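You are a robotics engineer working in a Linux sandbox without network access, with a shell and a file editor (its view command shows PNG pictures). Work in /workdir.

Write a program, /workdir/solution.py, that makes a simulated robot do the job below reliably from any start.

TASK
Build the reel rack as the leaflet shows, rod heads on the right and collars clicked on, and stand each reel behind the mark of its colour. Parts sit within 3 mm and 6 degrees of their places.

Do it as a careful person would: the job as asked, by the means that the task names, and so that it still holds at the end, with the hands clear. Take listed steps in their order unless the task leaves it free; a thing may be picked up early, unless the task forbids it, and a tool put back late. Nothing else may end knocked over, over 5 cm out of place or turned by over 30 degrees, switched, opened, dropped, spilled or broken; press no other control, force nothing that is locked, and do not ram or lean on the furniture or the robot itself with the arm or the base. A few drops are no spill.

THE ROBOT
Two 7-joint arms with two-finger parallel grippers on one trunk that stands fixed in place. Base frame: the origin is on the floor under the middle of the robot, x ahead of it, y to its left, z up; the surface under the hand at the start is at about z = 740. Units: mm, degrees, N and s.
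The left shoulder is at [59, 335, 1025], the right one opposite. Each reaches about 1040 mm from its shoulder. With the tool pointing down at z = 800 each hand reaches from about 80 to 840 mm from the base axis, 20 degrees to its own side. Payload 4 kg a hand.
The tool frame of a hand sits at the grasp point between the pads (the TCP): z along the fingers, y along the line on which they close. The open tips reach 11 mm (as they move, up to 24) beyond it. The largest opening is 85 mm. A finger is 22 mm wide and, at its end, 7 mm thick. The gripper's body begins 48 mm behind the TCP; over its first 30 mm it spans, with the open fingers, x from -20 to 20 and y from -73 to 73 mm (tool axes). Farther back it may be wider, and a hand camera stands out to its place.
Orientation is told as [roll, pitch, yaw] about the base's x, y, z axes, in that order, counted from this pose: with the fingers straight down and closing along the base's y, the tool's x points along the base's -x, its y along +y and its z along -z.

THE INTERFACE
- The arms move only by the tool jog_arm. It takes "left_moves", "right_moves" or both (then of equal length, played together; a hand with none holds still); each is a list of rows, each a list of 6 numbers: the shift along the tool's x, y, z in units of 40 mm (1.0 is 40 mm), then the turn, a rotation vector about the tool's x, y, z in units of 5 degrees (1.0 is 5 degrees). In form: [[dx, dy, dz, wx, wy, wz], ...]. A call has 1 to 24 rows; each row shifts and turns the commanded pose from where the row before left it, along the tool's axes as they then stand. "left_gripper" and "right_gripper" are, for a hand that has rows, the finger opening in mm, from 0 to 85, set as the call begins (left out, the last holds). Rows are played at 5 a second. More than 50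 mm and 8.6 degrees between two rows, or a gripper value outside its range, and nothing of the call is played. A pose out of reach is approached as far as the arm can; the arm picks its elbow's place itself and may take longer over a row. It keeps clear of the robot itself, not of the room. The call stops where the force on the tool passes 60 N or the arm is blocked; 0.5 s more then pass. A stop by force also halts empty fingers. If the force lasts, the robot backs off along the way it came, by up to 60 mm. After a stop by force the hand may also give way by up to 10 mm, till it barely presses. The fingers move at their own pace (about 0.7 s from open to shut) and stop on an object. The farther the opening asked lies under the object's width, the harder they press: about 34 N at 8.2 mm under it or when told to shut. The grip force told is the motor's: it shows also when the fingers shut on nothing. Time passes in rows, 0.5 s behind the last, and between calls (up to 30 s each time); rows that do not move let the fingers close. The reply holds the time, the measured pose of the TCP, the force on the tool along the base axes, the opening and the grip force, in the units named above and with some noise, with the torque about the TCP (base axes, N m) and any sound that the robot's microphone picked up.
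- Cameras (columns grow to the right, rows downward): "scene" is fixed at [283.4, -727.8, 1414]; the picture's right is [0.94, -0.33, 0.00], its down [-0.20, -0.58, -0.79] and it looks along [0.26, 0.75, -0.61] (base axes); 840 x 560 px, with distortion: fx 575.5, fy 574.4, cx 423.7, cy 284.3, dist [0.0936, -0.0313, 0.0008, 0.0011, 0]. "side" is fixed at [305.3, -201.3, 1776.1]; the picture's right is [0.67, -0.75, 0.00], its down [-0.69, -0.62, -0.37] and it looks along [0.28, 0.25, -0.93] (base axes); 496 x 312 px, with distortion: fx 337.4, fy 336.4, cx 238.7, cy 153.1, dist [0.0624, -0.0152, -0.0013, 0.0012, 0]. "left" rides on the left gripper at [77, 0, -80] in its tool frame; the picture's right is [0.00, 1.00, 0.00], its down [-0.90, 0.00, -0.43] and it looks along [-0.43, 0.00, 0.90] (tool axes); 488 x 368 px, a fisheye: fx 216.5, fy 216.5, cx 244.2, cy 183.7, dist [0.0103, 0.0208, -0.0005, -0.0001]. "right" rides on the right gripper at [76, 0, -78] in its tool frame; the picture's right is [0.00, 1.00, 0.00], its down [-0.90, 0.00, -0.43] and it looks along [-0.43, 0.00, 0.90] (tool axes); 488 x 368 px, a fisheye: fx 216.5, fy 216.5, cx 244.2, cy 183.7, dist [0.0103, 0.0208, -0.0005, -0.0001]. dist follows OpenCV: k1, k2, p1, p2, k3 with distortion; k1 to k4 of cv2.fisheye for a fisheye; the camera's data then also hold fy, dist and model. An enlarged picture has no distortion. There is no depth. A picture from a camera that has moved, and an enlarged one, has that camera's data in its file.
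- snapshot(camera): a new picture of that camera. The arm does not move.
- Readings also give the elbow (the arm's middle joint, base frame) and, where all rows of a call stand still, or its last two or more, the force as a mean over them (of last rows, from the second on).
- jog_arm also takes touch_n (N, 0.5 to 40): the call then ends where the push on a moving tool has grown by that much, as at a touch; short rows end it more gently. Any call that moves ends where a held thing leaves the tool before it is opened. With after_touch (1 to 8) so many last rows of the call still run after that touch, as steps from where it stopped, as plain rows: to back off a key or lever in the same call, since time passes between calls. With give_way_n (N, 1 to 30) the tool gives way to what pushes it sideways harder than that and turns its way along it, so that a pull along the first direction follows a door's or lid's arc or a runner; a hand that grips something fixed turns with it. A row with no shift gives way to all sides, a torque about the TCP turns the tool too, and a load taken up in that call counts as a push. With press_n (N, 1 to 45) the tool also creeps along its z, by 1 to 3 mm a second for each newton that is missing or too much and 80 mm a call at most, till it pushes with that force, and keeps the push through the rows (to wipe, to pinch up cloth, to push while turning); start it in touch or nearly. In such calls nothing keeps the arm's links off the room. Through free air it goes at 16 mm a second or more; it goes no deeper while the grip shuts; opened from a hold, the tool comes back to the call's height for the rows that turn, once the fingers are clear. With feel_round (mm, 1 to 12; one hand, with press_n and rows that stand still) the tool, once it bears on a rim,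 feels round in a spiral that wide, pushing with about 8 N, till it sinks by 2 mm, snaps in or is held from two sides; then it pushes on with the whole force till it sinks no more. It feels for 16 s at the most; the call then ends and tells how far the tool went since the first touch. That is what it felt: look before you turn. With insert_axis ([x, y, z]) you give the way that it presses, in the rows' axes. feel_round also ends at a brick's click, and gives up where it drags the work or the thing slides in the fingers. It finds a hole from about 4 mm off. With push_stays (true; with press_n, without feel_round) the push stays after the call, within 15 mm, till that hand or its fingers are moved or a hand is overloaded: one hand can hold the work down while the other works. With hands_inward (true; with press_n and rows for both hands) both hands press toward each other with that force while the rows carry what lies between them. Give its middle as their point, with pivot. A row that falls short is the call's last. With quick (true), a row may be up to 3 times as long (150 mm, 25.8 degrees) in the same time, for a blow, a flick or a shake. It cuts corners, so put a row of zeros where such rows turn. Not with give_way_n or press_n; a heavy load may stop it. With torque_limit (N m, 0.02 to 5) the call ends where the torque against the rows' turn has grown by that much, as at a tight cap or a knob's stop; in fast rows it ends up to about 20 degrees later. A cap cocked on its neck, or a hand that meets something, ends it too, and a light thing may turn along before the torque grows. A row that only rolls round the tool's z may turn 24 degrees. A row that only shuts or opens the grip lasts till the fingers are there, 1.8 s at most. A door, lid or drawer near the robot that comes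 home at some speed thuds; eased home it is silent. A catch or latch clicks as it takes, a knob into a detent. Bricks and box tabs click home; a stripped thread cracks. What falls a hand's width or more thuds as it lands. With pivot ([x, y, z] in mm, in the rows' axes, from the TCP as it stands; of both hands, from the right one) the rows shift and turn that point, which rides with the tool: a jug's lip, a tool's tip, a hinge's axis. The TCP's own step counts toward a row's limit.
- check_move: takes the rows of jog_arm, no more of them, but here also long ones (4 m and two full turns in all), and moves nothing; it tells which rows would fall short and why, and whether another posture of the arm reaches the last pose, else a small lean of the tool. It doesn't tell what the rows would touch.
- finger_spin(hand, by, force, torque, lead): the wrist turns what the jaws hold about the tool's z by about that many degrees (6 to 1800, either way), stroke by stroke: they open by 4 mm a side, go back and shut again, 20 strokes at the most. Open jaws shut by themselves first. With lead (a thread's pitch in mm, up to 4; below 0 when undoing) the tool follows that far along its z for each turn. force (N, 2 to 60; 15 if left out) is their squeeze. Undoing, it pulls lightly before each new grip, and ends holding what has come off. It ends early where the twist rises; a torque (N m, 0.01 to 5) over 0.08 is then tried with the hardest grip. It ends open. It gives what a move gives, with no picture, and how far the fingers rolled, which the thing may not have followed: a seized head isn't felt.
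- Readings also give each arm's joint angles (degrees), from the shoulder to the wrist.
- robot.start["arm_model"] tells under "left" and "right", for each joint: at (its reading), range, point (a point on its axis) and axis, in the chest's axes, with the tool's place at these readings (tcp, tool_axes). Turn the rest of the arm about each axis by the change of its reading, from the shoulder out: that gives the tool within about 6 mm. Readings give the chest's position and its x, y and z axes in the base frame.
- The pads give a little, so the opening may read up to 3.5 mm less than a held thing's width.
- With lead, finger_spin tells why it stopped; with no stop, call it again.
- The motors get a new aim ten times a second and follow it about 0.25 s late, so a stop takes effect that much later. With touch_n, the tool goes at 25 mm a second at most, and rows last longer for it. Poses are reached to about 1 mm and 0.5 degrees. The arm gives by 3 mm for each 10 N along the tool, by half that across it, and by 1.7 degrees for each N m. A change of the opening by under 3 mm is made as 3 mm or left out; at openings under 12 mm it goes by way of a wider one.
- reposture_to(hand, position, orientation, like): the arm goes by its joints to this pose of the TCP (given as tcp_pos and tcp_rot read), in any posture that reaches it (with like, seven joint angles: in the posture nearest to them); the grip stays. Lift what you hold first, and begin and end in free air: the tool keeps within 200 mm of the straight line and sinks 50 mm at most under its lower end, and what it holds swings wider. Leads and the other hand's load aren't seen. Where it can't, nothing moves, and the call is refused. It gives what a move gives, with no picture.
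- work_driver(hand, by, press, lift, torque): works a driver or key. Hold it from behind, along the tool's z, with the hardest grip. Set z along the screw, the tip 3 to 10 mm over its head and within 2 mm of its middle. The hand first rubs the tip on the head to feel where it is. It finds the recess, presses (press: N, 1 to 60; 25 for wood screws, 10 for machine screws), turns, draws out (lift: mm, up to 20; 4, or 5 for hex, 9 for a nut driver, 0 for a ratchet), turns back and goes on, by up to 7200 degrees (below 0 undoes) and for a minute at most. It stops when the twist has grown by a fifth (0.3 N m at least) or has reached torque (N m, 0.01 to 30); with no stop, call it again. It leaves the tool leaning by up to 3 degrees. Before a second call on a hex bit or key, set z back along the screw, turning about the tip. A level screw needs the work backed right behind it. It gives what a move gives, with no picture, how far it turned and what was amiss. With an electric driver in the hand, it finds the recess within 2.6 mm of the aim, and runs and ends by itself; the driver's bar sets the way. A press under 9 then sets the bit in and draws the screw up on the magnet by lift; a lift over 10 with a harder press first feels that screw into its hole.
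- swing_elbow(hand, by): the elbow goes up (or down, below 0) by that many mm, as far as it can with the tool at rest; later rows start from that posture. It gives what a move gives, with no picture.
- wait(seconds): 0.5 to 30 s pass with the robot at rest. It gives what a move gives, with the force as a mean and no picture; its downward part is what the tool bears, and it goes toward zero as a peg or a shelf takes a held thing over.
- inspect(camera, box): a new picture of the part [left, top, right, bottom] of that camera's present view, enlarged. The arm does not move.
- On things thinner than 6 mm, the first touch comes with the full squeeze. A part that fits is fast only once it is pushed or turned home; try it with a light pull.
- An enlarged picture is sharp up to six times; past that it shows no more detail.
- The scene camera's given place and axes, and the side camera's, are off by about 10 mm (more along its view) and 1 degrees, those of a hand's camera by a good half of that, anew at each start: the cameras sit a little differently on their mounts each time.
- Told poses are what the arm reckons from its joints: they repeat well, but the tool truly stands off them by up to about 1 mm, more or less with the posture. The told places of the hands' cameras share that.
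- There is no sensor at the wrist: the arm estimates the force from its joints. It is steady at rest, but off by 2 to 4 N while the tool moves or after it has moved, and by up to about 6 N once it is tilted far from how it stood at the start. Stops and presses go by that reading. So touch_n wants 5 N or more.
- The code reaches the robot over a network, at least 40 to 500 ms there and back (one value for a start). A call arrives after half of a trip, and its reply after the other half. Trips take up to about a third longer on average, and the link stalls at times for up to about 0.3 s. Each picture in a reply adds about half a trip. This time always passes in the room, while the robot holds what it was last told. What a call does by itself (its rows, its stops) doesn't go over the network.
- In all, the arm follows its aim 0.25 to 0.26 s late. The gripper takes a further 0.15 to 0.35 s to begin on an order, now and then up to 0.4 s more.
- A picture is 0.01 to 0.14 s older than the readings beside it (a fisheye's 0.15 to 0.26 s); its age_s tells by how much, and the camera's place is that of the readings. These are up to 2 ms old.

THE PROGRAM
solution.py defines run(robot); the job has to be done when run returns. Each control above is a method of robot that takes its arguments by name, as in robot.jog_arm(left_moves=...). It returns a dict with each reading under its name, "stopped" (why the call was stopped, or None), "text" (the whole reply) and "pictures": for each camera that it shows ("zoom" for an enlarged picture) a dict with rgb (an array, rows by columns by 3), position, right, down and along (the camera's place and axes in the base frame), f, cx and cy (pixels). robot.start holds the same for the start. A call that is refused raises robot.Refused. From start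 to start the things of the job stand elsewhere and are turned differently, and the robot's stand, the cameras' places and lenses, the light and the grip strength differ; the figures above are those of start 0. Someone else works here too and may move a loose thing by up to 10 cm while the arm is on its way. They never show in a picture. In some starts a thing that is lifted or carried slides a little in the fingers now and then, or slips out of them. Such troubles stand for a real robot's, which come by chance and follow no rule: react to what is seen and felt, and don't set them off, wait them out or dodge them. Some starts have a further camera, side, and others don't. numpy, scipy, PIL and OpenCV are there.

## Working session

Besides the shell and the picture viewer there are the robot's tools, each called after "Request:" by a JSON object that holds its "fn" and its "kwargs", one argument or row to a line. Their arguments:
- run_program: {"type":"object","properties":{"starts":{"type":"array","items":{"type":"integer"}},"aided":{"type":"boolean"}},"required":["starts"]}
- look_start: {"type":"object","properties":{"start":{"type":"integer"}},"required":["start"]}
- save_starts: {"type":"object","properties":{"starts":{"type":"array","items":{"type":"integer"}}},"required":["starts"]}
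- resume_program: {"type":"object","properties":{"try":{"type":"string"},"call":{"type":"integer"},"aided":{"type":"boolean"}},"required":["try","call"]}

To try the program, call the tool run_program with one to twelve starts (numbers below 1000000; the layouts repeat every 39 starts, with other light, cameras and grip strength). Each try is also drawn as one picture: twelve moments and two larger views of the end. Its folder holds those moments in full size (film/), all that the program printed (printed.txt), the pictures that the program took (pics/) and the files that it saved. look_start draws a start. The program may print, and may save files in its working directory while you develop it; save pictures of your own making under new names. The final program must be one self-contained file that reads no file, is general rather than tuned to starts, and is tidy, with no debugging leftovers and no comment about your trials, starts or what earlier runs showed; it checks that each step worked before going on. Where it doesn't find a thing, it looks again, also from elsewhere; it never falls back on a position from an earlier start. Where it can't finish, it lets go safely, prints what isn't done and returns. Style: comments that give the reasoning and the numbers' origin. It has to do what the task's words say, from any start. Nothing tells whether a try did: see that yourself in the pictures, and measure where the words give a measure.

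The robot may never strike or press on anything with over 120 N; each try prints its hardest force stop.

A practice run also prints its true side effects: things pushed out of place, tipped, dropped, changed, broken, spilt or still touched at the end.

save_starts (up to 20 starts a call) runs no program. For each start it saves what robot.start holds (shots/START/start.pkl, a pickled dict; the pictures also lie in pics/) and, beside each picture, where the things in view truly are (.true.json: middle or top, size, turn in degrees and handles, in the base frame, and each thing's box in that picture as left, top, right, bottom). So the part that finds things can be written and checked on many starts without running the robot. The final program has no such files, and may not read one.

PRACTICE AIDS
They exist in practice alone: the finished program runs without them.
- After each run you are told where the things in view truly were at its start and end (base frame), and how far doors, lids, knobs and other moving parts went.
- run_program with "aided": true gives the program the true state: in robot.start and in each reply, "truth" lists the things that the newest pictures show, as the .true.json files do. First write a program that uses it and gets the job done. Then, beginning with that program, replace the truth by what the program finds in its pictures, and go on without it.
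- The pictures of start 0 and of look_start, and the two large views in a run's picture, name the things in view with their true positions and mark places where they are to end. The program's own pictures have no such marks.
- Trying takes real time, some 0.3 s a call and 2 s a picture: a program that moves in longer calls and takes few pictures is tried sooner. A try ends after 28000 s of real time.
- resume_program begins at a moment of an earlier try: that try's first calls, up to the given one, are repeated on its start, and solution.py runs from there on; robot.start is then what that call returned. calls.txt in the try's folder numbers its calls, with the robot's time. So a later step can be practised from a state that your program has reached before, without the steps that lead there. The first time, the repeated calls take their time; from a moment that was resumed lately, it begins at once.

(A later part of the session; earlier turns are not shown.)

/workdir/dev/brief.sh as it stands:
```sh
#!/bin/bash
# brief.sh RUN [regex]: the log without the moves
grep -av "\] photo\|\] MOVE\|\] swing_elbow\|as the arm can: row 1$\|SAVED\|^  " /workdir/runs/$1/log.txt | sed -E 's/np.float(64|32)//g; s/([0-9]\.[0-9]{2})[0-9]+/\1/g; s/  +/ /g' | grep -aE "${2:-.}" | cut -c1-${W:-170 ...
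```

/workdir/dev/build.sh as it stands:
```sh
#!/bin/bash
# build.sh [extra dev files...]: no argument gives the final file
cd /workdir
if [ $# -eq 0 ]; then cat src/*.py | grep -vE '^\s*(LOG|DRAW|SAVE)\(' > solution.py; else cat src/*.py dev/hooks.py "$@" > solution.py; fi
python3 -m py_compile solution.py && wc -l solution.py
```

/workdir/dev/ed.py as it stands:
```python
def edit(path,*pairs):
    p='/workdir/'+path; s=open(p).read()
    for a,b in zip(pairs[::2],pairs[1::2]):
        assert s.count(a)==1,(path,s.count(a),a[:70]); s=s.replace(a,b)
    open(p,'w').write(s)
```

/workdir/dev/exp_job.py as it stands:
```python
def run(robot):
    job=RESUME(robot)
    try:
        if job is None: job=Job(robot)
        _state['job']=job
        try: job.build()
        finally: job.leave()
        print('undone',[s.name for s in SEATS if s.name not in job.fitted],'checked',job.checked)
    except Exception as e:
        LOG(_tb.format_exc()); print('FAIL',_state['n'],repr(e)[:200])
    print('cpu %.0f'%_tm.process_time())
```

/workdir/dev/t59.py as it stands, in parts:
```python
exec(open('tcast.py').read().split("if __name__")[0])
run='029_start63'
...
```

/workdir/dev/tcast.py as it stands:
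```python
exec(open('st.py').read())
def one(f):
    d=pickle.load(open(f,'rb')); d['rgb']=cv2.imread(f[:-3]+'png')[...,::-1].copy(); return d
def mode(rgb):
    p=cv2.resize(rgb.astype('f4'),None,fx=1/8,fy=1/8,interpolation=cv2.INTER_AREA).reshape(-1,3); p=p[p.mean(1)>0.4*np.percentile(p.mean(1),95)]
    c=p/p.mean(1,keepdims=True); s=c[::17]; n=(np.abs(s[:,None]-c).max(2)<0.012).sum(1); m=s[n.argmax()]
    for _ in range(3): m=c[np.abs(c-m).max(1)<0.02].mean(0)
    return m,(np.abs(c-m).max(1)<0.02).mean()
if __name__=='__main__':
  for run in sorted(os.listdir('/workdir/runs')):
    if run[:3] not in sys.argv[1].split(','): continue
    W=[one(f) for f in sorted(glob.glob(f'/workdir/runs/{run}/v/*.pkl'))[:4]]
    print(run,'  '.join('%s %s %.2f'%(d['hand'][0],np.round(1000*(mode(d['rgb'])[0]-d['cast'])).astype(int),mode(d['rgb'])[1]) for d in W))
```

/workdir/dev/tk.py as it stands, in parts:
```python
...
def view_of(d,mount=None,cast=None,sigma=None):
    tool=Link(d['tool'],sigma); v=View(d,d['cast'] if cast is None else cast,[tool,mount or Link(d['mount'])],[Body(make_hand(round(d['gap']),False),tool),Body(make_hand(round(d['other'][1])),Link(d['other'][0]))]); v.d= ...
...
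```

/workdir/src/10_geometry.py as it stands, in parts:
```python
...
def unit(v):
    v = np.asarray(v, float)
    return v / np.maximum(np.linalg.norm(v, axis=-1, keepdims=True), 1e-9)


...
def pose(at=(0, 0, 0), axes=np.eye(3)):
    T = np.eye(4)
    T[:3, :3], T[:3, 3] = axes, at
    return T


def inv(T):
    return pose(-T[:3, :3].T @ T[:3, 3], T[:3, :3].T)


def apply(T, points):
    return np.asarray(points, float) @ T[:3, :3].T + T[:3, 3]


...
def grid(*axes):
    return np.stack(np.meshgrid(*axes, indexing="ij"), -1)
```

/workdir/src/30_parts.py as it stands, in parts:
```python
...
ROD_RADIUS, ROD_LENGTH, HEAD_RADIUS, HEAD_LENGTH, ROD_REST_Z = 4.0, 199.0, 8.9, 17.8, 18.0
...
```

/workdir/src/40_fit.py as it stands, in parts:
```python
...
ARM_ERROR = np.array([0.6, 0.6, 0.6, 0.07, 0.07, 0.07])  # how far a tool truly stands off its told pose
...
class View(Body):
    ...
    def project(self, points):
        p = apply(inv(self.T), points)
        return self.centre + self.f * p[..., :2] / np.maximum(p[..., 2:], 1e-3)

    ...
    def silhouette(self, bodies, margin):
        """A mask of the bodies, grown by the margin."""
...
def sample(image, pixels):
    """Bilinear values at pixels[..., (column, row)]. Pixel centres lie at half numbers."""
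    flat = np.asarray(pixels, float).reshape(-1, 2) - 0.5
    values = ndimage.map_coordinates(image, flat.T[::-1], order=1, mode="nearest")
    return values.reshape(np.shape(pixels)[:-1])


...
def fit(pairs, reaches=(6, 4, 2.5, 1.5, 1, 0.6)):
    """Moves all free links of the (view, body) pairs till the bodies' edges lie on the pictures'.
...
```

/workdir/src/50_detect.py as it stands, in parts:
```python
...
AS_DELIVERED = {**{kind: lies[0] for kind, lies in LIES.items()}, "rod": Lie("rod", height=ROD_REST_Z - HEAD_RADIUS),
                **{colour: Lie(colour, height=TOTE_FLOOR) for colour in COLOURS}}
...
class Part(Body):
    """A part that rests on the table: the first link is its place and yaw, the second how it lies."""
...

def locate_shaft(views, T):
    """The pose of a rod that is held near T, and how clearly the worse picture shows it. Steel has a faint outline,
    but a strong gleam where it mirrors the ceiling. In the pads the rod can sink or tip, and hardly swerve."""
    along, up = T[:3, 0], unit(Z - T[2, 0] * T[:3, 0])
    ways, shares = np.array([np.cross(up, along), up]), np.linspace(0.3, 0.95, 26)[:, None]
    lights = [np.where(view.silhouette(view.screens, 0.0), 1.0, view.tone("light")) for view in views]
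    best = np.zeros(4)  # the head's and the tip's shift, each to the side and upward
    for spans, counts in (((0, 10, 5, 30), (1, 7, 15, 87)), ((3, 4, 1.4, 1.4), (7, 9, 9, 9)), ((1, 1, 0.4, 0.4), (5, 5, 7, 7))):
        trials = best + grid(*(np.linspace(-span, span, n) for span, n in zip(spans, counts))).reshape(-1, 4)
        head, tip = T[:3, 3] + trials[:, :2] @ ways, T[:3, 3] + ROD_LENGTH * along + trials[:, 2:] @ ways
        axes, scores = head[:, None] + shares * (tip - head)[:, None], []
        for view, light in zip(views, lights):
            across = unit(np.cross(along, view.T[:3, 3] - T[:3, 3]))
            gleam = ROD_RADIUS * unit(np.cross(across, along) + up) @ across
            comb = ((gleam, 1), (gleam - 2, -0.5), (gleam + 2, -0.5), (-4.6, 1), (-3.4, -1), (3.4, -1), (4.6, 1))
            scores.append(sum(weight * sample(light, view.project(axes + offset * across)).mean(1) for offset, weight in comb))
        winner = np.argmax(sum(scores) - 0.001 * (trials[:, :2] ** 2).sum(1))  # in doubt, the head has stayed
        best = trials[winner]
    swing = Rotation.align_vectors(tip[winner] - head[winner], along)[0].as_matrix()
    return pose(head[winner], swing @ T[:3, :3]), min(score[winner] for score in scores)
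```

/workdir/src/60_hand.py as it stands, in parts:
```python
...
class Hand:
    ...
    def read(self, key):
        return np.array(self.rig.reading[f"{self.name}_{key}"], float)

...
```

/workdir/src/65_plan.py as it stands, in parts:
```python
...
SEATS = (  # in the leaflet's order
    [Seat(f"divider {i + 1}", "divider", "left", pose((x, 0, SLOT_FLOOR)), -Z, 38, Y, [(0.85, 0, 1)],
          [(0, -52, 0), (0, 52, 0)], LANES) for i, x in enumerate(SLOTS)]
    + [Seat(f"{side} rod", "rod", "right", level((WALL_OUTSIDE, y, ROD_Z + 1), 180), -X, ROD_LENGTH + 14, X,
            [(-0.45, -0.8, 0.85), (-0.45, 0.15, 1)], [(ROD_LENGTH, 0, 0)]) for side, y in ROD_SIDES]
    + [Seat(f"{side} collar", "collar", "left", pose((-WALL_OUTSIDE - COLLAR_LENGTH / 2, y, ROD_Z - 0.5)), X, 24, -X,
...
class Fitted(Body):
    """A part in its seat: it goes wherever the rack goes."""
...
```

View /workdir/tmp/m.png

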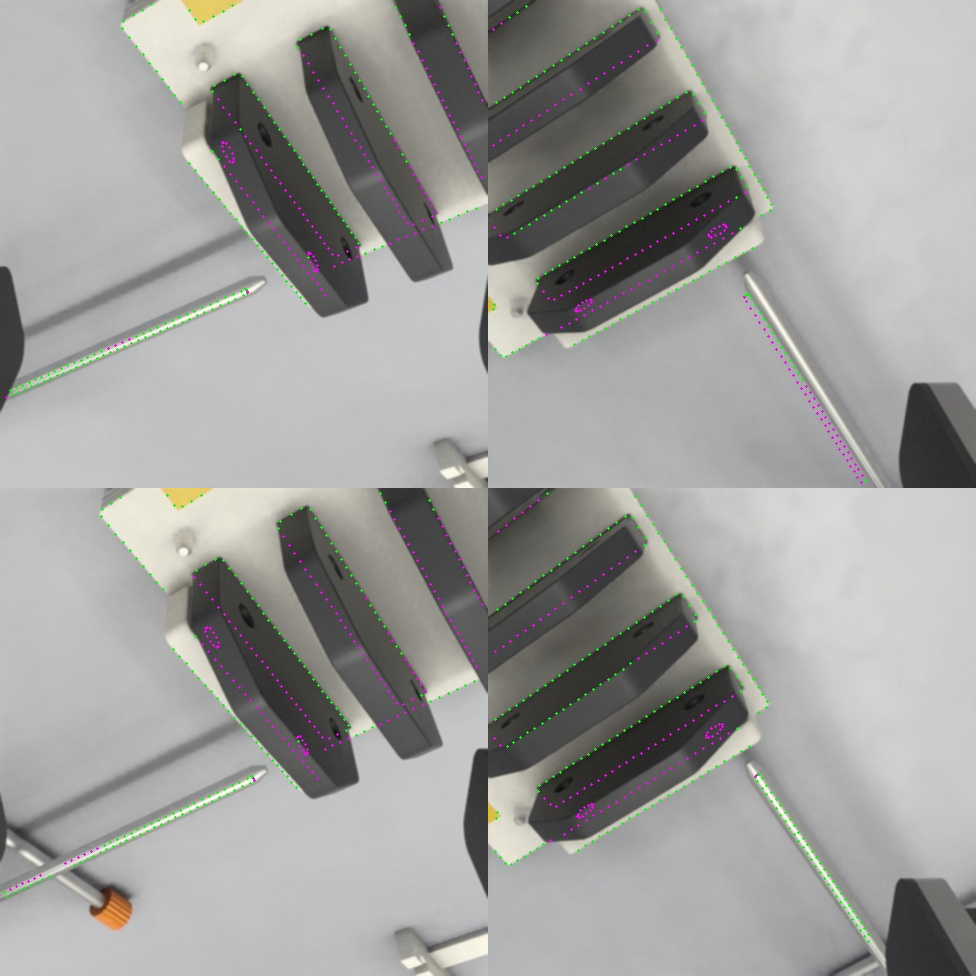

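```bash
cd /workdir/dev && cp ../src/50_detect.py /tmp/50_old.py && cat > p1.py <<'E'
from ed import edit
s=open('/workdir/src/50_detect.py').read()
old=s[s.index('def locate_shaft'):]
new='''def locate_shaft(views, T):
    """The pose of a rod that is held near T, and how clearly the worse of two pictures shows it. Steel has a faint
    outline, but a strong gleam where it mirrors the ceiling. Each picture gives a plane through the rod's axis."""
    along, up = T[:3, 0], unit(Z - T[2, 0] * T[:3, 0])
    ends, shares = T[:3, 3] + np.outer([0, ROD_LENGTH], along), np.linspace(0.3, 0.95, 26)
    normals, scores = [], []
    for view in views:
        light, eye = np.where(view.silhouette(view.screens, 0.0), 1.0, view.tone("light")), view.T[:3, 3]
        across = unit(np.cross(along, eye - T[:3, 3]))
        gleam = ROD_RADIUS * unit(np.cross(across, along) + up) @ across
        comb = ((gleam, 1), (gleam - 2, -0.5), (gleam + 2, -0.5), (-4.6, 1), (-3.4, -1), (3.4, -1), (4.6, 1))
        # In the pads the rod can sink or tip far. To the side, its head and its tip are off only as the arms are.
        head, tip = [[7, 10], [10, 30]] @ np.abs([np.cross(up, along) @ across, up @ across])
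        shifts = grid(np.arange(-head, head, 0.5), np.arange(-tip, tip, 0.2)).reshape(-1, 2)
        axes = np.c_[1 - shares, shares] @ (ends + shifts[..., None] * across)
        score = sum(weight * sample(light, view.project(axes + offset * across)).mean(1) for offset, weight in comb)
        best = np.argmax(score - 0.001 * shifts[:, 0] ** 2)  # in doubt, the head has stayed
        normals.append(np.cross(*axes[best, [0, -1]] - eye))
        scores.append(score[best])
    levels = [normal @ view.T[:3, 3] for normal, view in zip(normals, views)]
    head, tip = (np.linalg.solve([*normals, along], [*levels, along @ end]) for end in ends)
    return pose(head, Rotation.align_vectors(tip - head, along)[0].as_matrix() @ T[:3, :3]), min(scores)
'''
edit('src/50_detect.py',old,new)
E
python3 p1.py; cat > t60.py <<'E'
exec(open('tcast.py').read().split("if __name__")[0])
import time
new=locate_shaft
s=open('/tmp/50_old.py').read(); exec(s[s.index('def locate_shaft'):]); old=locate_shaft
for run in sys.argv[1:]:
    run=run.split('/')[-1]; prev=None; out=[]
    for f in sorted(glob.glob(f'/workdir/runs/{run}/v/*.pkl'),key=lambda f:int(f.split('/')[-1][:-4])):
        d=pickle.load(open(f,'rb'))
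        if d.get('load') and d['load'][0]=='rod' and d['hand']=='left' and d['f']>550 and 'watch' in d['tag']:
            if prev and np.allclose(prev[1]['load'][2],d['load'][2],atol=0.3):
                S=[one(prev[0]),one(f)]; V=[view_of(x,sigma=2*ARM_ERROR) for x in S]
                rack=Part(AS_DELIVERED['base'],d['rack']@inv(AS_DELIVERED['base'].T))
                fitted=[Fitted(s,rack) for s in SEATS if s.name in d['fitted']]
                for v in V: v.screens=v.hands+[rack]+fitted
                fit([(v,rack) for v in V],(9,6,4,2.5,1.5,1,.6))
                for v in V: v.screens=v.hands
                T=d['load'][2]; t=time.process_time(); A,a=old(V,T); t1=time.process_time(); B,b=new(V,T); t2=time.process_time()
                e=lambda P: (apply(P,[[0,0,0],[ROD_LENGTH,0,0]])-apply(T,[[0,0,0],[ROD_LENGTH,0,0]]))[:,[0,2]].ravel()
                dd=np.linalg.norm((e(A)-e(B))[2:])
                print(run,f[-7:-4],'old %.2f new %.2f'%(a,b),e(B).round(1),'diff tip %.1f head %.1f'%(dd,np.linalg.norm((e(A)-e(B))[:2])),'<<<<'*int(dd>.5),'%.1f %.1f'%(t1-t,t2-t1),flush=True); prev=None
            else: prev=(f,d)
E
python3 t60.py ../runs/030* ../runs/029*
```

```text
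030_start83 181 old 0.58 new 0.58 [-0.9  0.3  0.2 -0. ] diff tip 0.1 head 0.5  0.4 0.2
030_start83 212 old 0.62 new 0.63 [ 0.1 -0.  -0.1 -0.8] diff tip 0.0 head 0.1  0.4 0.2
030_start84 184 old 0.80 new 0.81 [2.8 0.8 2.  1. ] diff tip 0.2 head 0.3  0.3 0.2
030_start84 217 old 1.04 new 1.04 [ 3.1 -0.3  1.4 -1. ] diff tip 0.1 head 0.4  0.4 0.2
030_start85 186 old 0.43 new 0.70 [ 3.7  0.5  2.2 -0.7] diff tip 6.5 head 8.2 <<<< 0.3 0.2
030_start85 198 old 0.43 new 0.68 [ 6.3 -6.7  4.5 -6.3] diff tip 6.5 head 8.8 <<<< 0.3 0.2
030_start85 218 old 0.45 new 0.67 [ 5.4 -6.4  4.2 -5.2] diff tip 6.3 head 8.7 <<<< 0.3 0.2
030_start85 230 old 0.43 new 0.65 [ 5.9 -5.5  4.6 -5. ] diff tip 6.4 head 8.4 <<<< 0.4 0.2
030_start85 287 old 0.62 new 0.62 [3.3 1.6 2.9 0.1] diff tip 0.3 head 0.3  0.4 0.2
030_start85 299 old 0.62 new 0.61 [ 0.  -0.7 -0.5 -1. ] diff tip 0.2 head 0.6  0.4 0.2
030_start85 329 old 0.40 new 0.87 [ 3.6 -0.4  2.7 -1.3] diff tip 8.6 head 5.9 <<<< 0.4 0.2
030_start85 339 old 0.80 new 0.77 [ 2.9 -5.3  4.1 -7.5] diff tip 0.3 head 0.5  0.4 0.2
030_start85 351 old 0.79 new 0.79 [0.2 0.6 0.1 0.1] diff tip 0.1 head 0.3  0.4 0.2
030_start86 183 old 0.68 new 0.69 [0.8 1.4 1.7 0.8] diff tip 0.1 head 0.3  0.4 0.2
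030_start86 216 old 0.81 new 0.81 [0.2 1.2 0.6 0.6] diff tip 0.1 head 0.7  0.4 0.2
030_start87 235 old 0.75 new 0.75 [ 0.2  0.6  0.2 -0.9] diff tip 0.3 head 0.7  0.4 0.2
030_start87 268 old 0.88 new 0.87 [ 1.  -0.2  0.  -1.7] diff tip 0.2 head 0.3  0.4 0.2
030_start88 188 old 0.70 new 0.70 [ 1.1 -0.3  0.5 -0.1] diff tip 0.2 head 0.2  0.3 0.2
030_start88 221 old 0.89 new 0.89 [ 1.3 -2.   0.6 -2.6] diff tip 0.1 head 0.3  0.4 0.2
030_start89 191 old 0.71 new 0.72 [ 0.3  1.9  1.7 -0.4] diff tip 0.2 head 0.5  0.3 0.2
030_start89 211 old 0.69 new 0.69 [-0.  -0.6 -0.1  1.2] diff tip 0.2 head 0.4  0.4 0.2
030_start89 242 old 0.76 new 0.75 [ 0.7  0.8  1.4 -1. ] diff tip 0.0 head 0.4  0.4 0.2
030_start90 180 old 0.36 new 0.63 [-3.5  0.1 -0.8 -0.4] diff tip 5.8 head 6.7 <<<< 0.4 0.2
030_start90 212 old 0.83 new 0.84 [-2.3  1.1 -0.9 -0.9] diff tip 0.1 head 0.2  0.4 0.2
029_start62 188 old 0.59 new 0.60 [-0.2  1.1  0.1  0.2] diff tip 0.1 head 0.6  0.3 0.2
029_start62 221 old 0.75 new 0.75 [ 0.1  0.4 -0.1 -0.5] diff tip 0.1 head 0.2  0.4 0.2
029_start63 188 old 0.66 new 0.67 [ 0.1 -0.1  0.8 -0.9] diff tip 0.1 head 0.1  0.3 0.2
029_start63 221 old 0.68 new 0.68 [ 0.6 -0.3  0.6 -1. ] diff tip 0.2 head 0.2  0.4 0.2
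029_start64 186 old 0.73 new 0.74 [0.1 0.7 0.7 1. ] diff tip 0.1 head 0.4  0.4 0.2
029_start64 218 old 0.80 new 0.81 [0.2 1.3 0.1 1.3] diff tip 0.1 head 0.3  0.4 0.2
029_start78 186 old 0.80 new 0.81 [1.3 1.6 1.2 0.2] diff tip 0.1 head 0.4  0.4 0.2
029_start78 217 old 0.94 new 0.95 [ 1.3  1.4  0.8 -1. ] diff tip 0.2 head 0.2  0.4 0.2
029_start79 185 old 0.55 new 0.55 [-1.4  0.2 -0.4 -0.3] diff tip 0.2 head 0.3  0.3 0.2
029_start79 217 old 0.67 new 0.68 [-0.9  0.2 -0.6 -0.9] diff tip 0.1 head 0.2  0.4 0.2
029_start80 187 old 0.58 new 0.59 [-0.5 -0.1  0.2 -0.7] diff tip 0.5 head 0.8  0.3 0.2
029_start80 219 old 0.73 new 0.71 [ 0.  -0.3 -0.  -0.9] diff tip 0.3 head 1.2  0.4 0.2
029_start81 214 old 0.68 new 0.67 [0.1 0.  1.6 0.1] diff tip 0.1 head 0.1  0.4 0.2
029_start81 247 old 0.85 new 0.85 [ 0.  -0.3  0.7 -1.2] diff tip 0.1 head 0.2  0.4 0.2
029_start82 185 old 0.72 new 0.72 [-1.4  0.1 -1.4 -1.2] diff tip 0.1 head 0.4  0.4 0.2
029_start82 218 old 0.92 new 0.92 [-0.9  0.3 -0.4 -2.1] diff tip 0.4 head 1.3  0.4 0.2
```

```bash
cd /workdir/dev && (python3 t60.py ../runs/026* ../runs/023* ../runs/025* > /tmp/a.txt 2>&1 &); python3 t60.py ../runs/022* ../runs/019* ../runs/018* ../runs/017* > /tmp/b.txt 2>&1; sleep 5; cat /tmp/a.txt /tmp/b.txt | wc -l;  cat /tmp/a.txt /tmp/b.txt | grep -E '<<<|Error|new 0\.[0-4]'; cat /tmp/a.txt /tmp/b.txt | awk '{print $6}' | sort -n | head -5 | tr '\n' ' '; grep -a "measure.*rod" ../runs/030_start90/log.txt | cut -c1-200
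```

```text
80
026_start56 184 old 0.47 new 0.45 [-3.3  0.7 -1.9 -1. ] diff tip 0.2 head 1.0  0.3 0.2
023_start53 215 old 0.96 new 0.95 [ 0.2  0.3  0.3 -3.2] diff tip 0.8 head 1.4 <<<< 0.4 0.2
022_start41 259 old 0.45 new 0.46 [2.2 0.6 1.2 0.3] diff tip 0.1 head 0.4  0.4 0.2
022_start48 247 old 0.82 new 0.82 [ 0.4  1.9  0.1 -5.3] diff tip 0.6 head 0.6 <<<< 0.3 0.2
019_start23 191 old 0.48 new 0.48 [1.9 2.4 2.2 0.4] diff tip 0.1 head 0.1  0.4 0.2
019_start48 317 old 0.77 new 0.75 [-0.2 11.   0.2 14.6] diff tip 0.5 head 2.6 <<<< 0.4 0.2
0.45 0.46 0.48 0.51 0.54 [180 335s] measure back rod [0.77 1.  ] [0.73] slide [ 0.   -0.85  4.85  0.   -0.06  0.64] rack [ 0.57 -0.44 -0.03 -0.    0.02  0.01]
[212 404s] measure front rod [1. 1.] [1.67] slide [-0.01  2.61 -1.12 -0.    0.53  0.49] rack [ 1.36 -0.47 -0.06  0.01  0.03 -0.01]
```

```bash
cd /workdir && dev/build.sh dev/exp_job.py
```

```text
2134 solution.py
```

Request:
{"fn": "run_program", "kwargs": {
  "starts": [91,92,93,94,95,96,97,98]
}}

```text
start 91: the program ran to its end; ended at 793 s after 448 calls; force stops 0; side effects: none; picture: runs/031_start91/film.png
truly, at the start (base frame, mm): reel rack base middle [497.0, -70.0, 763.0], turned -95.0 degrees; black divider middle [440.0, 293.0, 771.0], turned -58.0 degrees; black divider middle [557.0, 280.0, 771.0], turned -98.0 degrees; black divider middle [473.0, 69.0, 771.0], turned -87.0 degrees; black divider middle [456.0, 140.0, 771.0], turned -94.0 degrees; black divider middle [509.0, 99.0, 771.0], turned -90.0 degrees; steel rod middle [652.0, -329.0, 758.0], turned 27.0 degrees; steel rod middle [695.0, -304.0, 758.0], turned 27.0 degrees; grey tape guide middle [637.0, -55.0, 750.0], turned -115.0 degrees; blue reel middle [707.0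, 237.0, 793.0], turned 28.0 degrees; yellow reel middle [700.0, 187.0, 793.0], turned 28.0 degrees; red reel middle [693.0, 137.0, 793.0], turned 28.0 degrees; green reel middle [686.0, 87.0, 793.0], turned 28.0 degrees; orange collar middle [766.0, -4.0, 749.0], turned 92.0 degrees; orange collar middle [776.0, -104.0, 749.0], turned 93.0 degrees; rod rest middle [674.0, -317.0, 750.0], turned -61.0 degrees
truly, at the end (base frame, mm): reel rack base middle [405.0, -99.0, 763.0], turned -90.0 degrees; black divider middle [422.0, -173.0, 781.0], turned -90.0 degrees; black divider middle [421.0, -136.0, 781.0], turned -90.0 degrees; black divider middle [421.0, -26.0, 781.0], turned -90.0 degrees; black divider middle [421.0, -99.0, 781.0], turned -90.0 degrees; black divider middle [421.0, -63.0, 781.0], turned -90.0 degrees; steel rod middle [387.0, -102.0, 773.0], turned 180.0 degrees; steel rod middle [456.0, -102.0, 773.0], turned 0.0 degrees; grey tape guide middle [355.0, -100.0, 768.0], turned 90.0 degrees; blue reel middle [421.0, -118.0, 816.0], turned 180.0 degrees; yellow reel middle [421.0, -155.0, 816.0], turned -174.0 degrees; red reel middle [421.0, -81.0, 816.0], turned 0.0 degrees; green reel middle [422.0, -44.0, 816.0], turned 0.0 degrees; orange collar middle [387.0, 3.0, 773.0], turned 0.0 degrees; orange collar middle [456.0, 3.0, 773.0], turned 0.0 degrees; blue servo middle [510.0, 443.0, 757.0], turned -81.0 degrees
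undone [] checked True
cpu 56

start 92: the program ran to its end; ended at 926 s after 506 calls; force stops 0; side effects: none; picture: runs/031_start92/film.png
truly, at the start (base frame, mm): reel rack base middle [478.0, 13.0, 763.0], turned -149.0 degrees; black divider middle [583.0, 333.0, 771.0], turned -97.0 degrees; black divider middle [455.0, 280.0, 771.0], turned -94.0 degrees; black divider middle [524.0, 233.0, 771.0], turned -90.0 degrees; black divider middle [571.0, 193.0, 771.0], turned -93.0 degrees; black divider middle [568.0, 153.0, 771.0], turned -87.0 degrees; steel rod middle [607.0, -298.0, 758.0], turned 7.0 degrees; steel rod middle [657.0, -290.0, 758.0], turned 7.0 degrees; grey tape guide middle [674.0, 12.0, 750.0], turned -132.0 degrees; blue reel middle [732.0, 325.0, 793.0], turned 32.0 degrees; yellow reel middle [729.0, 275.0, 793.0], turned 32.0 degrees; red reel middle [725.0, 224.0, 793.0], turned 32.0 degrees; green reel middle [722.0, 173.0, 793.0], turned 32.0 degrees; orange collar middle [694.0, -81.0, 749.0], turned 85.0 degrees; orange collar middle [805.0, -44.0, 749.0], turned 63.0 degrees; blue servo middle [557.0, 437.0, 757.0], turned -93.0 degrees
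truly, at the end (base frame, mm): reel rack base middle [403.0, -100.0, 763.0], turned -90.0 degrees; black divider middle [420.0, -174.0, 781.0], turned -90.0 degrees; black divider middle [420.0, -137.0, 781.0], turned -90.0 degrees; black divider middle [420.0, -100.0, 781.0], turned -90.0 degrees; black divider middle [420.0, -63.0, 781.0], turned -90.0 degrees; black divider middle [420.0, -26.0, 781.0], turned -90.0 degrees; steel rod middle [454.0, -104.0, 773.0], turned 0.0 degrees; steel rod middle [386.0, -103.0, 773.0], turned 0.0 degrees; grey tape guide middle [354.0, -99.0, 768.0], turned 90.0 degrees; blue reel middle [420.0, -118.0, 816.0], turned 143.0 degrees; yellow reel middle [420.0, -156.0, 816.0], turned 140.0 degrees; red reel middle [420.0, -81.0, 816.0], turned 179.0 degrees; green reel middle [420.0, -45.0, 816.0], turned 180.0 degrees; orange collar middle [386.0, 2.0, 773.0], turned 180.0 degrees; orange collar middle [455.0, 2.0, 773.0], turned 0.0 degrees; blue servo middle [557.0, 437.0, 757.0], turned -93.0 degrees
back collar: the collar has moved
green reel: stopped in row 18 (left hand): the held thing left the tool; the commanded pose is now the measured one
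undone [] checked True
cpu 96

start 93: the program ran to its end; ended at 925 s after 463 calls; force stops 0; side effects: none; picture: runs/031_start93/film.png
truly, at the start (base frame, mm): reel rack base middle [625.0, 103.0, 763.0], turned -10.0 degrees; black divider middle [555.0, 470.0, 771.0], turned -81.0 degrees; black divider middle [449.0, 361.0, 771.0], turned -67.0 degrees; black divider middle [582.0, 387.0, 771.0], turned -101.0 degrees; black divider middle [442.0, 265.0, 771.0], turned -64.0 degrees; black divider middle [440.0, 117.0, 771.0], turned -60.0 degrees; steel rod middle [728.0, -139.0, 758.0], turned -7.0 degrees; steel rod middle [777.0, -143.0, 758.0], turned -7.0 degrees; grey tape guide middle [528.0, -184.0, 750.0], turned -13.0 degrees; blue reel middle [773.0, 427.0, 793.0], turned 18.0 degrees; yellow reel middle [758.0, 379.0, 793.0], turned 18.0 degrees; red reel middle [742.0, 331.0, 793.0], turned 18.0 degrees; green reel middle [726.0, 282.0, 793.0], turned 18.0 degrees; orange collar middle [800.0, 158.0, 749.0], turned 49.0 degrees; orange collar middle [760.0, 101.0, 749.0], turned 102.0 degrees; blue servo middle [557.0, 537.0, 757.0], turned -93.0 degrees
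truly, at the end (base frame, mm): reel rack base middle [354.0, -99.0, 763.0], turned -89.0 degrees; black divider middle [372.0, -172.0, 781.0], turned -89.0 degrees; black divider middle [370.0, -98.0, 781.0], turned -89.0 degrees; black divider middle [371.0, -135.0, 781.0], turned -89.0 degrees; black divider middle [370.0, -62.0, 781.0], turned -90.0 degrees; black divider middle [370.0, -25.0, 781.0], turned -90.0 degrees; steel rod middle [404.0, -101.0, 773.0], turned -179.0 degrees; steel rod middle [336.0, -101.0, 773.0], turned 1.0 degrees; grey tape guide middle [304.0, -99.0, 768.0], turned -90.0 degrees; blue reel middle [371.0, -117.0, 816.0], turned 179.0 degrees; yellow reel middle [371.0, -153.0, 816.0], turned -178.0 degrees; red reel middle [370.0, -79.0, 816.0], turned 1.0 degrees; green reel middle [370.0, -44.0, 816.0], turned 179.0 degrees; orange collar middle [335.0, 4.0, 773.0], turned 1.0 degrees; orange collar middle [403.0, 4.0, 773.0], turned -180.0 degrees; blue servo middle [557.0, 537.0, 757.0], turned -93.0 degrees
undone [] checked True
cpu 52

start 94: the program ran to its end; ended at 785 s after 445 calls; force stops 0; side effects: none; picture: runs/031_start94/film.png
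truly, at the start (base frame, mm): reel rack base middle [495.0, -84.0, 763.0], turned -119.0 degrees; black divider middle [509.0, 374.0, 771.0], turned -100.0 degrees; black divider middle [536.0, 292.0, 771.0], turned -98.0 degrees; black divider middle [419.0, 234.0, 771.0], turned -100.0 degrees; black divider middle [416.0, 94.0, 771.0], turned -82.0 degrees; black divider middle [532.0, 118.0, 771.0], turned -58.0 degrees; steel rod middle [694.0, -284.0, 758.0], turned 27.0 degrees; steel rod middle [737.0, -259.0, 758.0], turned 27.0 degrees; grey tape guide middle [671.0, 47.0, 750.0], turned -112.0 degrees; blue reel middle [683.0, 331.0, 793.0], turned 32.0 degrees; yellow reel middle [680.0, 281.0, 793.0], turned 32.0 degrees; red reel middle [676.0, 230.0, 793.0], turned 32.0 degrees; green reel middle [673.0, 179.0, 793.0], turned 32.0 degrees; orange collar middle [775.0, -60.0, 749.0], turned 86.0 degrees; orange collar middle [670.0, -73.0, 749.0], turned 54.0 degrees; reel tote middle [678.0, 255.0, 754.0], turned 86.0 degrees
truly, at the end (base frame, mm): reel rack base middle [401.0, -101.0, 763.0], turned -90.0 degrees; black divider middle [417.0, -174.0, 781.0], turned -89.0 degrees; black divider middle [418.0, -137.0, 781.0], turned -89.0 degrees; black divider middle [417.0, -101.0, 781.0], turned -90.0 degrees; black divider middle [417.0, -27.0, 781.0], turned -89.0 degrees; black divider middle [417.0, -64.0, 781.0], turned -89.0 degrees; steel rod middle [383.0, -104.0, 773.0], turned 0.0 degrees; steel rod middle [451.0, -104.0, 773.0], turned 0.0 degrees; grey tape guide middle [352.0, -101.0, 768.0], turned 90.0 degrees; blue reel middle [417.0, -119.0, 816.0], turned 0.0 degrees; yellow reel middle [418.0, -155.0, 816.0], turned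 -23.0 degrees; red reel middle [417.0, -82.0, 816.0], turned 180.0 degrees; green reel middle [417.0, -47.0, 816.0], turned -179.0 degrees; orange collar middle [383.0, 1.0, 773.0], turned -180.0 degrees; orange collar middle [451.0, 2.0, 773.0], turned -180.0 degrees; blue servo middle [507.0, 437.0, 757.0], turned -93.0 degrees
undone [] checked True
cpu 54

start 95: the program ran to its end; ended at 816 s after 457 calls; force stops 0; side effects: none; picture: runs/031_start95/film.png
truly, at the start (base frame, mm): reel rack base middle [473.0, -51.0, 763.0], turned -15.0 degrees; black divider middle [402.0, 274.0, 771.0], turned -102.0 degrees; black divider middle [498.0, 320.0, 771.0], turned -87.0 degrees; black divider middle [523.0, 251.0, 771.0], turned -113.0 degrees; black divider middle [415.0, 100.0, 771.0], turned -74.0 degrees; black divider middle [576.0, 90.0, 771.0], turned -65.0 degrees; steel rod middle [619.0, -322.0, 758.0], turned 20.0 degrees; steel rod middle [665.0, -303.0, 758.0], turned 20.0 degrees; grey tape guide middle [647.0, -94.0, 750.0], turned -103.0 degrees; blue reel middle [669.0, 353.0, 793.0], turned 38.0 degrees; yellow reel middle [670.0, 302.0, 793.0], turned 38.0 degrees; red reel middle [672.0, 251.0, 793.0], turned 38.0 degrees; green reel middle [674.0, 201.0, 793.0], turned 38.0 degrees; orange collar middle [702.0, 35.0, 749.0], turned 48.0 degrees; orange collar middle [694.0, 121.0, 749.0], turned 117.0 degrees; rod rest middle [642.0, -313.0, 750.0], turned -68.0 degrees
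truly, at the end (base frame, mm): reel rack base middle [406.0, -100.0, 763.0], turned -90.0 degrees; black divider middle [422.0, -137.0, 781.0], turned -90.0 degrees; black divider middle [422.0, -174.0, 781.0], turned -90.0 degrees; black divider middle [422.0, -101.0, 781.0], turned -90.0 degrees; black divider middle [422.0, -27.0, 781.0], turned -90.0 degrees; black divider middle [422.0, -64.0, 781.0], turned -90.0 degrees; steel rod middle [388.0, -103.0, 773.0], turned 0.0 degrees; steel rod middle [456.0, -103.0, 773.0], turned -180.0 degrees; grey tape guide middle [356.0, -101.0, 768.0], turned 90.0 degrees; blue reel middle [422.0, -119.0, 816.0], turned -177.0 degrees; yellow reel middle [422.0, -156.0, 816.0], turned 165.0 degrees; red reel middle [422.0, -81.0, 816.0], turned 57.0 degrees; green reel middle [422.0, -44.0, 816.0], turned 0.0 degrees; orange collar middle [456.0, 2.0, 773.0], turned 0.0 degrees; orange collar middle [388.0, 2.0, 773.0], turned 0.0 degrees; blue servo middle [507.0, 437.0, 757.0], turned -93.0 degrees
undone [] checked True
cpu 58

start 96: the program ran to its end; ended at 768 s after 453 calls; force stops 0; side effects: none; picture: runs/031_start96/film.png
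truly, at the start (base frame, mm): reel rack base middle [486.0, -137.0, 763.0], turned -45.0 degrees; black divider middle [562.0, 322.0, 771.0], turned -79.0 degrees; black divider middle [447.0, 165.0, 771.0], turned -99.0 degrees; black divider middle [569.0, 213.0, 771.0], turned -93.0 degrees; black divider middle [478.0, 42.0, 771.0], turned -101.0 degrees; black divider middle [544.0, 111.0, 771.0], turned -109.0 degrees; steel rod middle [704.0, -292.0, 758.0], turned 7.0 degrees; steel rod middle [753.0, -283.0, 758.0], turned 7.0 degrees; grey tape guide middle [657.0, -1.0, 750.0], turned 99.0 degrees; blue reel middle [730.0, 291.0, 793.0], turned 46.0 degrees; yellow reel middle [738.0, 241.0, 793.0], turned 46.0 degrees; red reel middle [746.0, 191.0, 793.0], turned 46.0 degrees; green reel middle [755.0, 141.0, 793.0], turned 46.0 degrees; orange collar middle [698.0, -123.0, 749.0], turned 75.0 degrees; orange collar middle [709.0, -44.0, 749.0], turned 72.0 degrees; rod rest middle [728.0, -288.0, 750.0], turned -80.0 degrees
truly, at the end (base frame, mm): reel rack base middle [405.0, -100.0, 763.0], turned -90.0 degrees; black divider middle [422.0, -174.0, 781.0], turned -90.0 degrees; black divider middle [422.0, -100.0, 781.0], turned -90.0 degrees; black divider middle [422.0, -137.0, 781.0], turned -90.0 degrees; black divider middle [422.0, -26.0, 781.0], turned -90.0 degrees; black divider middle [422.0, -63.0, 781.0], turned -90.0 degrees; steel rod middle [455.0, -103.0, 773.0], turned -180.0 degrees; steel rod middle [388.0, -103.0, 773.0], turned 0.0 degrees; grey tape guide middle [356.0, -100.0, 768.0], turned -90.0 degrees; blue reel middle [421.0, -118.0, 816.0], turned -165.0 degrees; yellow reel middle [422.0, -155.0, 817.0],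 turned 82.0 degrees; red reel middle [421.0, -81.0, 816.0], turned -180.0 degrees; green reel middle [421.0, -46.0, 816.0], turned -180.0 degrees; orange collar middle [455.0, 3.0, 773.0], turned 0.0 degrees; orange collar middle [387.0, 2.0, 773.0], turned 0.0 degrees; blue servo middle [560.0, 443.0, 757.0], turned -81.0 degrees
undone [] checked True
cpu 56

start 97: the program ran to its end; ended at 1140 s after 548 calls; force stops 0; side effects: none; picture: runs/031_start97/film.png
truly, at the start (base frame, mm): reel rack base middle [556.0, -58.0, 763.0], turned 179.0 degrees; black divider middle [604.0, 228.0, 771.0], turned -89.0 degrees; black divider middle [543.0, 184.0, 771.0], turned -102.0 degrees; black divider middle [569.0, 132.0, 771.0], turned -93.0 degrees; black divider middle [534.0, 90.0, 771.0], turned -83.0 degrees; black divider middle [595.0, 48.0, 771.0], turned -92.0 degrees; steel rod middle [727.0, -336.0, 758.0], turned -1.0 degrees; steel rod middle [777.0, -336.0, 758.0], turned -1.0 degrees; grey tape guide middle [557.0, -211.0, 750.0], turned 26.0 degrees; blue reel middle [750.0, 237.0, 793.0], turned 36.0 degrees; yellow reel middle [750.0, 186.0, 793.0], turned 36.0 degrees; red reel middle [749.0, 135.0, 793.0], turned 36.0 degrees; green reel middle [749.0, 85.0, 793.0], turned 36.0 degrees; orange collar middle [747.0, -165.0, 749.0], turned 76.0 degrees; orange collar middle [748.0, -127.0, 749.0], turned 61.0 degrees; blue servo middle [557.0, 337.0, 757.0], turned -93.0 degrees
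truly, at the end (base frame, mm): reel rack base middle [393.0, -100.0, 763.0], turned -90.0 degrees; black divider middle [409.0, -174.0, 781.0], turned -91.0 degrees; black divider middle [409.0, -137.0, 781.0], turned -90.0 degrees; black divider middle [410.0, -101.0, 781.0], turned -90.0 degrees; black divider middle [410.0, -64.0, 781.0], turned -91.0 degrees; black divider middle [410.0, -27.0, 781.0], turned -90.0 degrees; steel rod middle [444.0, -103.0, 773.0], turned 0.0 degrees; steel rod middle [375.0, -103.0, 773.0], turned 0.0 degrees; grey tape guide middle [344.0, -100.0, 768.0], turned -91.0 degrees; blue reel middle [410.0, -119.0, 816.0], turned 180.0 degrees; yellow reel middle [409.0, -156.0, 816.0], turned 180.0 degrees; red reel middle [410.0, -82.0, 816.0], turned 180.0 degrees; green reel middle [410.0, -46.0, 816.0], turned 180.0 degrees; orange collar middle [376.0, 2.0, 773.0], turned 180.0 degrees; orange collar middle [445.0, 2.0, 773.0], turned 0.0 degrees; blue servo middle [554.0, 449.0, 757.0], turned -97.0 degrees
placing the base: stopped in row 9 (right hand): the held thing left the tool; the commanded pose is now the measured one
tape guide: the guide is not where it seemed to be
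tape guide: the guide is not where it seemed to be
undone [] checked True
cpu 203

start 98: the program ran to its end; ended at 829 s after 452 calls; force stops 0; side effects: none; picture: runs/031_start98/film.png
truly, at the start (base frame, mm): reel rack base middle [483.0, -31.0, 763.0], turned 92.0 degrees; black divider middle [504.0, 368.0, 771.0], turned -63.0 degrees; black divider middle [546.0, 306.0, 771.0], turned -87.0 degrees; black divider middle [438.0, 242.0, 771.0], turned -86.0 degrees; black divider middle [428.0, 104.0, 771.0], turned -78.0 degrees; black divider middle [472.0, 152.0, 771.0], turned -103.0 degrees; steel rod middle [549.0, -260.0, 758.0], turned -33.0 degrees; steel rod middle [592.0, -286.0, 758.0], turned -33.0 degrees; grey tape guide middle [673.0, 11.0, 750.0], turned -103.0 degrees; blue reel middle [679.0, 300.0, 793.0], turned 53.0 degrees; yellow reel middle [693.0, 251.0, 793.0], turned 53.0 degrees; red reel middle [708.0, 202.0, 793.0], turned 53.0 degrees; green reel middle [722.0, 154.0, 793.0], turned 53.0 degrees; orange collar middle [743.0, -42.0, 749.0], turned 90.0 degrees; orange collar middle [612.0, -63.0, 749.0], turned 91.0 degrees; rod rest middle [570.0, -274.0, 750.0], turned -121.0 degrees
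truly, at the end (base frame, mm): reel rack base middle [393.0, -99.0, 763.0], turned -90.0 degrees; black divider middle [408.0, -174.0, 781.0], turned -90.0 degrees; black divider middle [409.0, -137.0, 781.0], turned -90.0 degrees; black divider middle [409.0, -100.0, 781.0], turned -90.0 degrees; black divider middle [409.0, -26.0, 781.0], turned -90.0 degrees; black divider middle [409.0, -63.0, 781.0], turned -90.0 degrees; steel rod middle [443.0, -103.0, 773.0], turned 0.0 degrees; steel rod middle [375.0, -103.0, 773.0], turned 0.0 degrees; grey tape guide middle [343.0, -99.0, 768.0], turned 90.0 degrees; blue reel middle [409.0, -118.0, 816.0], turned -173.0 degrees; yellow reel middle [409.0, -155.0, 816.0], turned -143.0 degrees; red reel middle [409.0, -82.0, 816.0], turned 180.0 degrees; green reel middle [410.0, -45.0, 816.0], turned 27.0 degrees; orange collar middle [376.0, 2.0, 773.0], turned 0.0 degrees; orange collar middle [444.0, 2.0, 773.0], turned 176.0 degrees; blue servo middle [507.0, 437.0, 757.0], turned -93.0 degrees
placing the base: the base has moved
undone [] checked True
cpu 78
```

```bash
cd /workdir; W=420 dev/brief.sh 031_start97 'guide|SETBACK' | sed -E "s/\('(green|red|blue|yellow|rod|divider|collar)'[^)]*\),? ?//g" | cut -c1-220; grep -a "\] photo" runs/031_start97/log.txt | awk -F'[][ ]' '$2>355 && $2<420' | cut -c1-120
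```

```text
[21 40s] survey [('divider', 0, 569.0, 133.0, 771.0, 0
[31 85s] SETBACK placing the base stopped in row 9 (right hand): the held thing left the tool; the commanded pose is now the measured one
[41 103s] survey [('divider', 0, 569.0, 133.0, 771.0, 
[334 663s] ===== tape guide cpu 67 rss 343
[337 671s] SETBACK tape guide the guide is not where it seemed to be
[346 688s] survey [('guide', 0, 530.0, -295.0, 750.0, 0.82), ('guide', 0, 531.0, 611.0, 750.0, 0.65)] rack [393.23 -99.51 764.5 ]
[357 733s] study guide [ 530.47 -295.49 749.96] [(0, array([ 530., -297., 750.]), 0.96)] true None
[357 733s] ===== tape guide cpu 105 rss 343
[362 764s] SETBACK tape guide the guide is not where it seemed to be
[378 787s] survey [('guide', 0, 530.0, -296.0, 750.0, 0.88)] rack [393.13 -99.51 764.5 ]
[389 841s] study guide [530.91 611.28 749.9 ] [(1, array([536., 645., 747.]), 0.62), (0, array([523., 651., 777.]), 0.53)] true None
[389 841s] ===== tape guide cpu 191 rss 343
[391 866s] find_again guide merit 0.90 [ 530.53 -296.58 749.9 ] yaw 27.5 true None
[394 869s] second look guide 0.98
[396 873s] carry guide via [585. -71.58] length 460 fall [32. 32. 32. 32. 32. 32. 32. 34. 34. 32.]
[407 903s] find_again guide merit 0.98 [498.8 140.61 749.9 ] yaw -135.2 true None
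[410 906s] second look guide 1.00
[412 910s] carry guide via [420.91 20.07] length 286 fall [32. 32. 40. 88. 88. 88. 88.]
[418 923s] measure tape guide [0.93 0.91] [0.97 0.93] slide [-0.52 -0.88 0.07 -0.05 -0.14 -0.16] rack [-0.14 0.92 0.11 -0. 0. -0.04]
[430 940s] sits tape guide [0.86 0.88] [ 0.33 0.69 -0.05 1.16 0.12 0.02] true None
[545 1132s] sits tape guide [0.93 0.91] [ 0.07 -0.02 -1.01 -0.71 -0.02 -0.07] true None
[357 733s] photo right watch/look/_photo2 f=347
[362 764s] photo left pick/look/_photo2 f=467
[368 778s] photo left recover/wide_views/_photo2 f=230
[369 778s] photo right recover/wide_views/_photo2 f=238
[371 782s] photo left recover/wide_views/_photo2 f=230
[372 782s] photo right recover/wide_views/_photo2 f=237
[374 784s] photo left recover/wide_views/_photo2 f=231
[375 784s] photo right recover/wide_views/_photo2 f=235
[377 787s] photo left recover/wide_views/_photo2 f=229
[378 787s] photo right recover/wide_views/_photo2 f=237
[381 824s] photo left watch/look/_photo2 f=756
[384 832s] photo right watch/look/_photo2 f=733
[386 837s] photo left watch/look/_photo2 f=359
[389 841s] photo left watch/look/_photo2 f=398
[391 866s] photo right pick/look/_photo2 f=490
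[394 869s] photo right pick/look/_photo2 f=418
[407 903s] photo left pick/look/_photo2 f=460
[410 906s] photo left pick/look/_photo2 f=342
[416 919s] photo left measure/look/_photo2 f=375
[418 923s] photo right watch/look/_photo2 f=680
```

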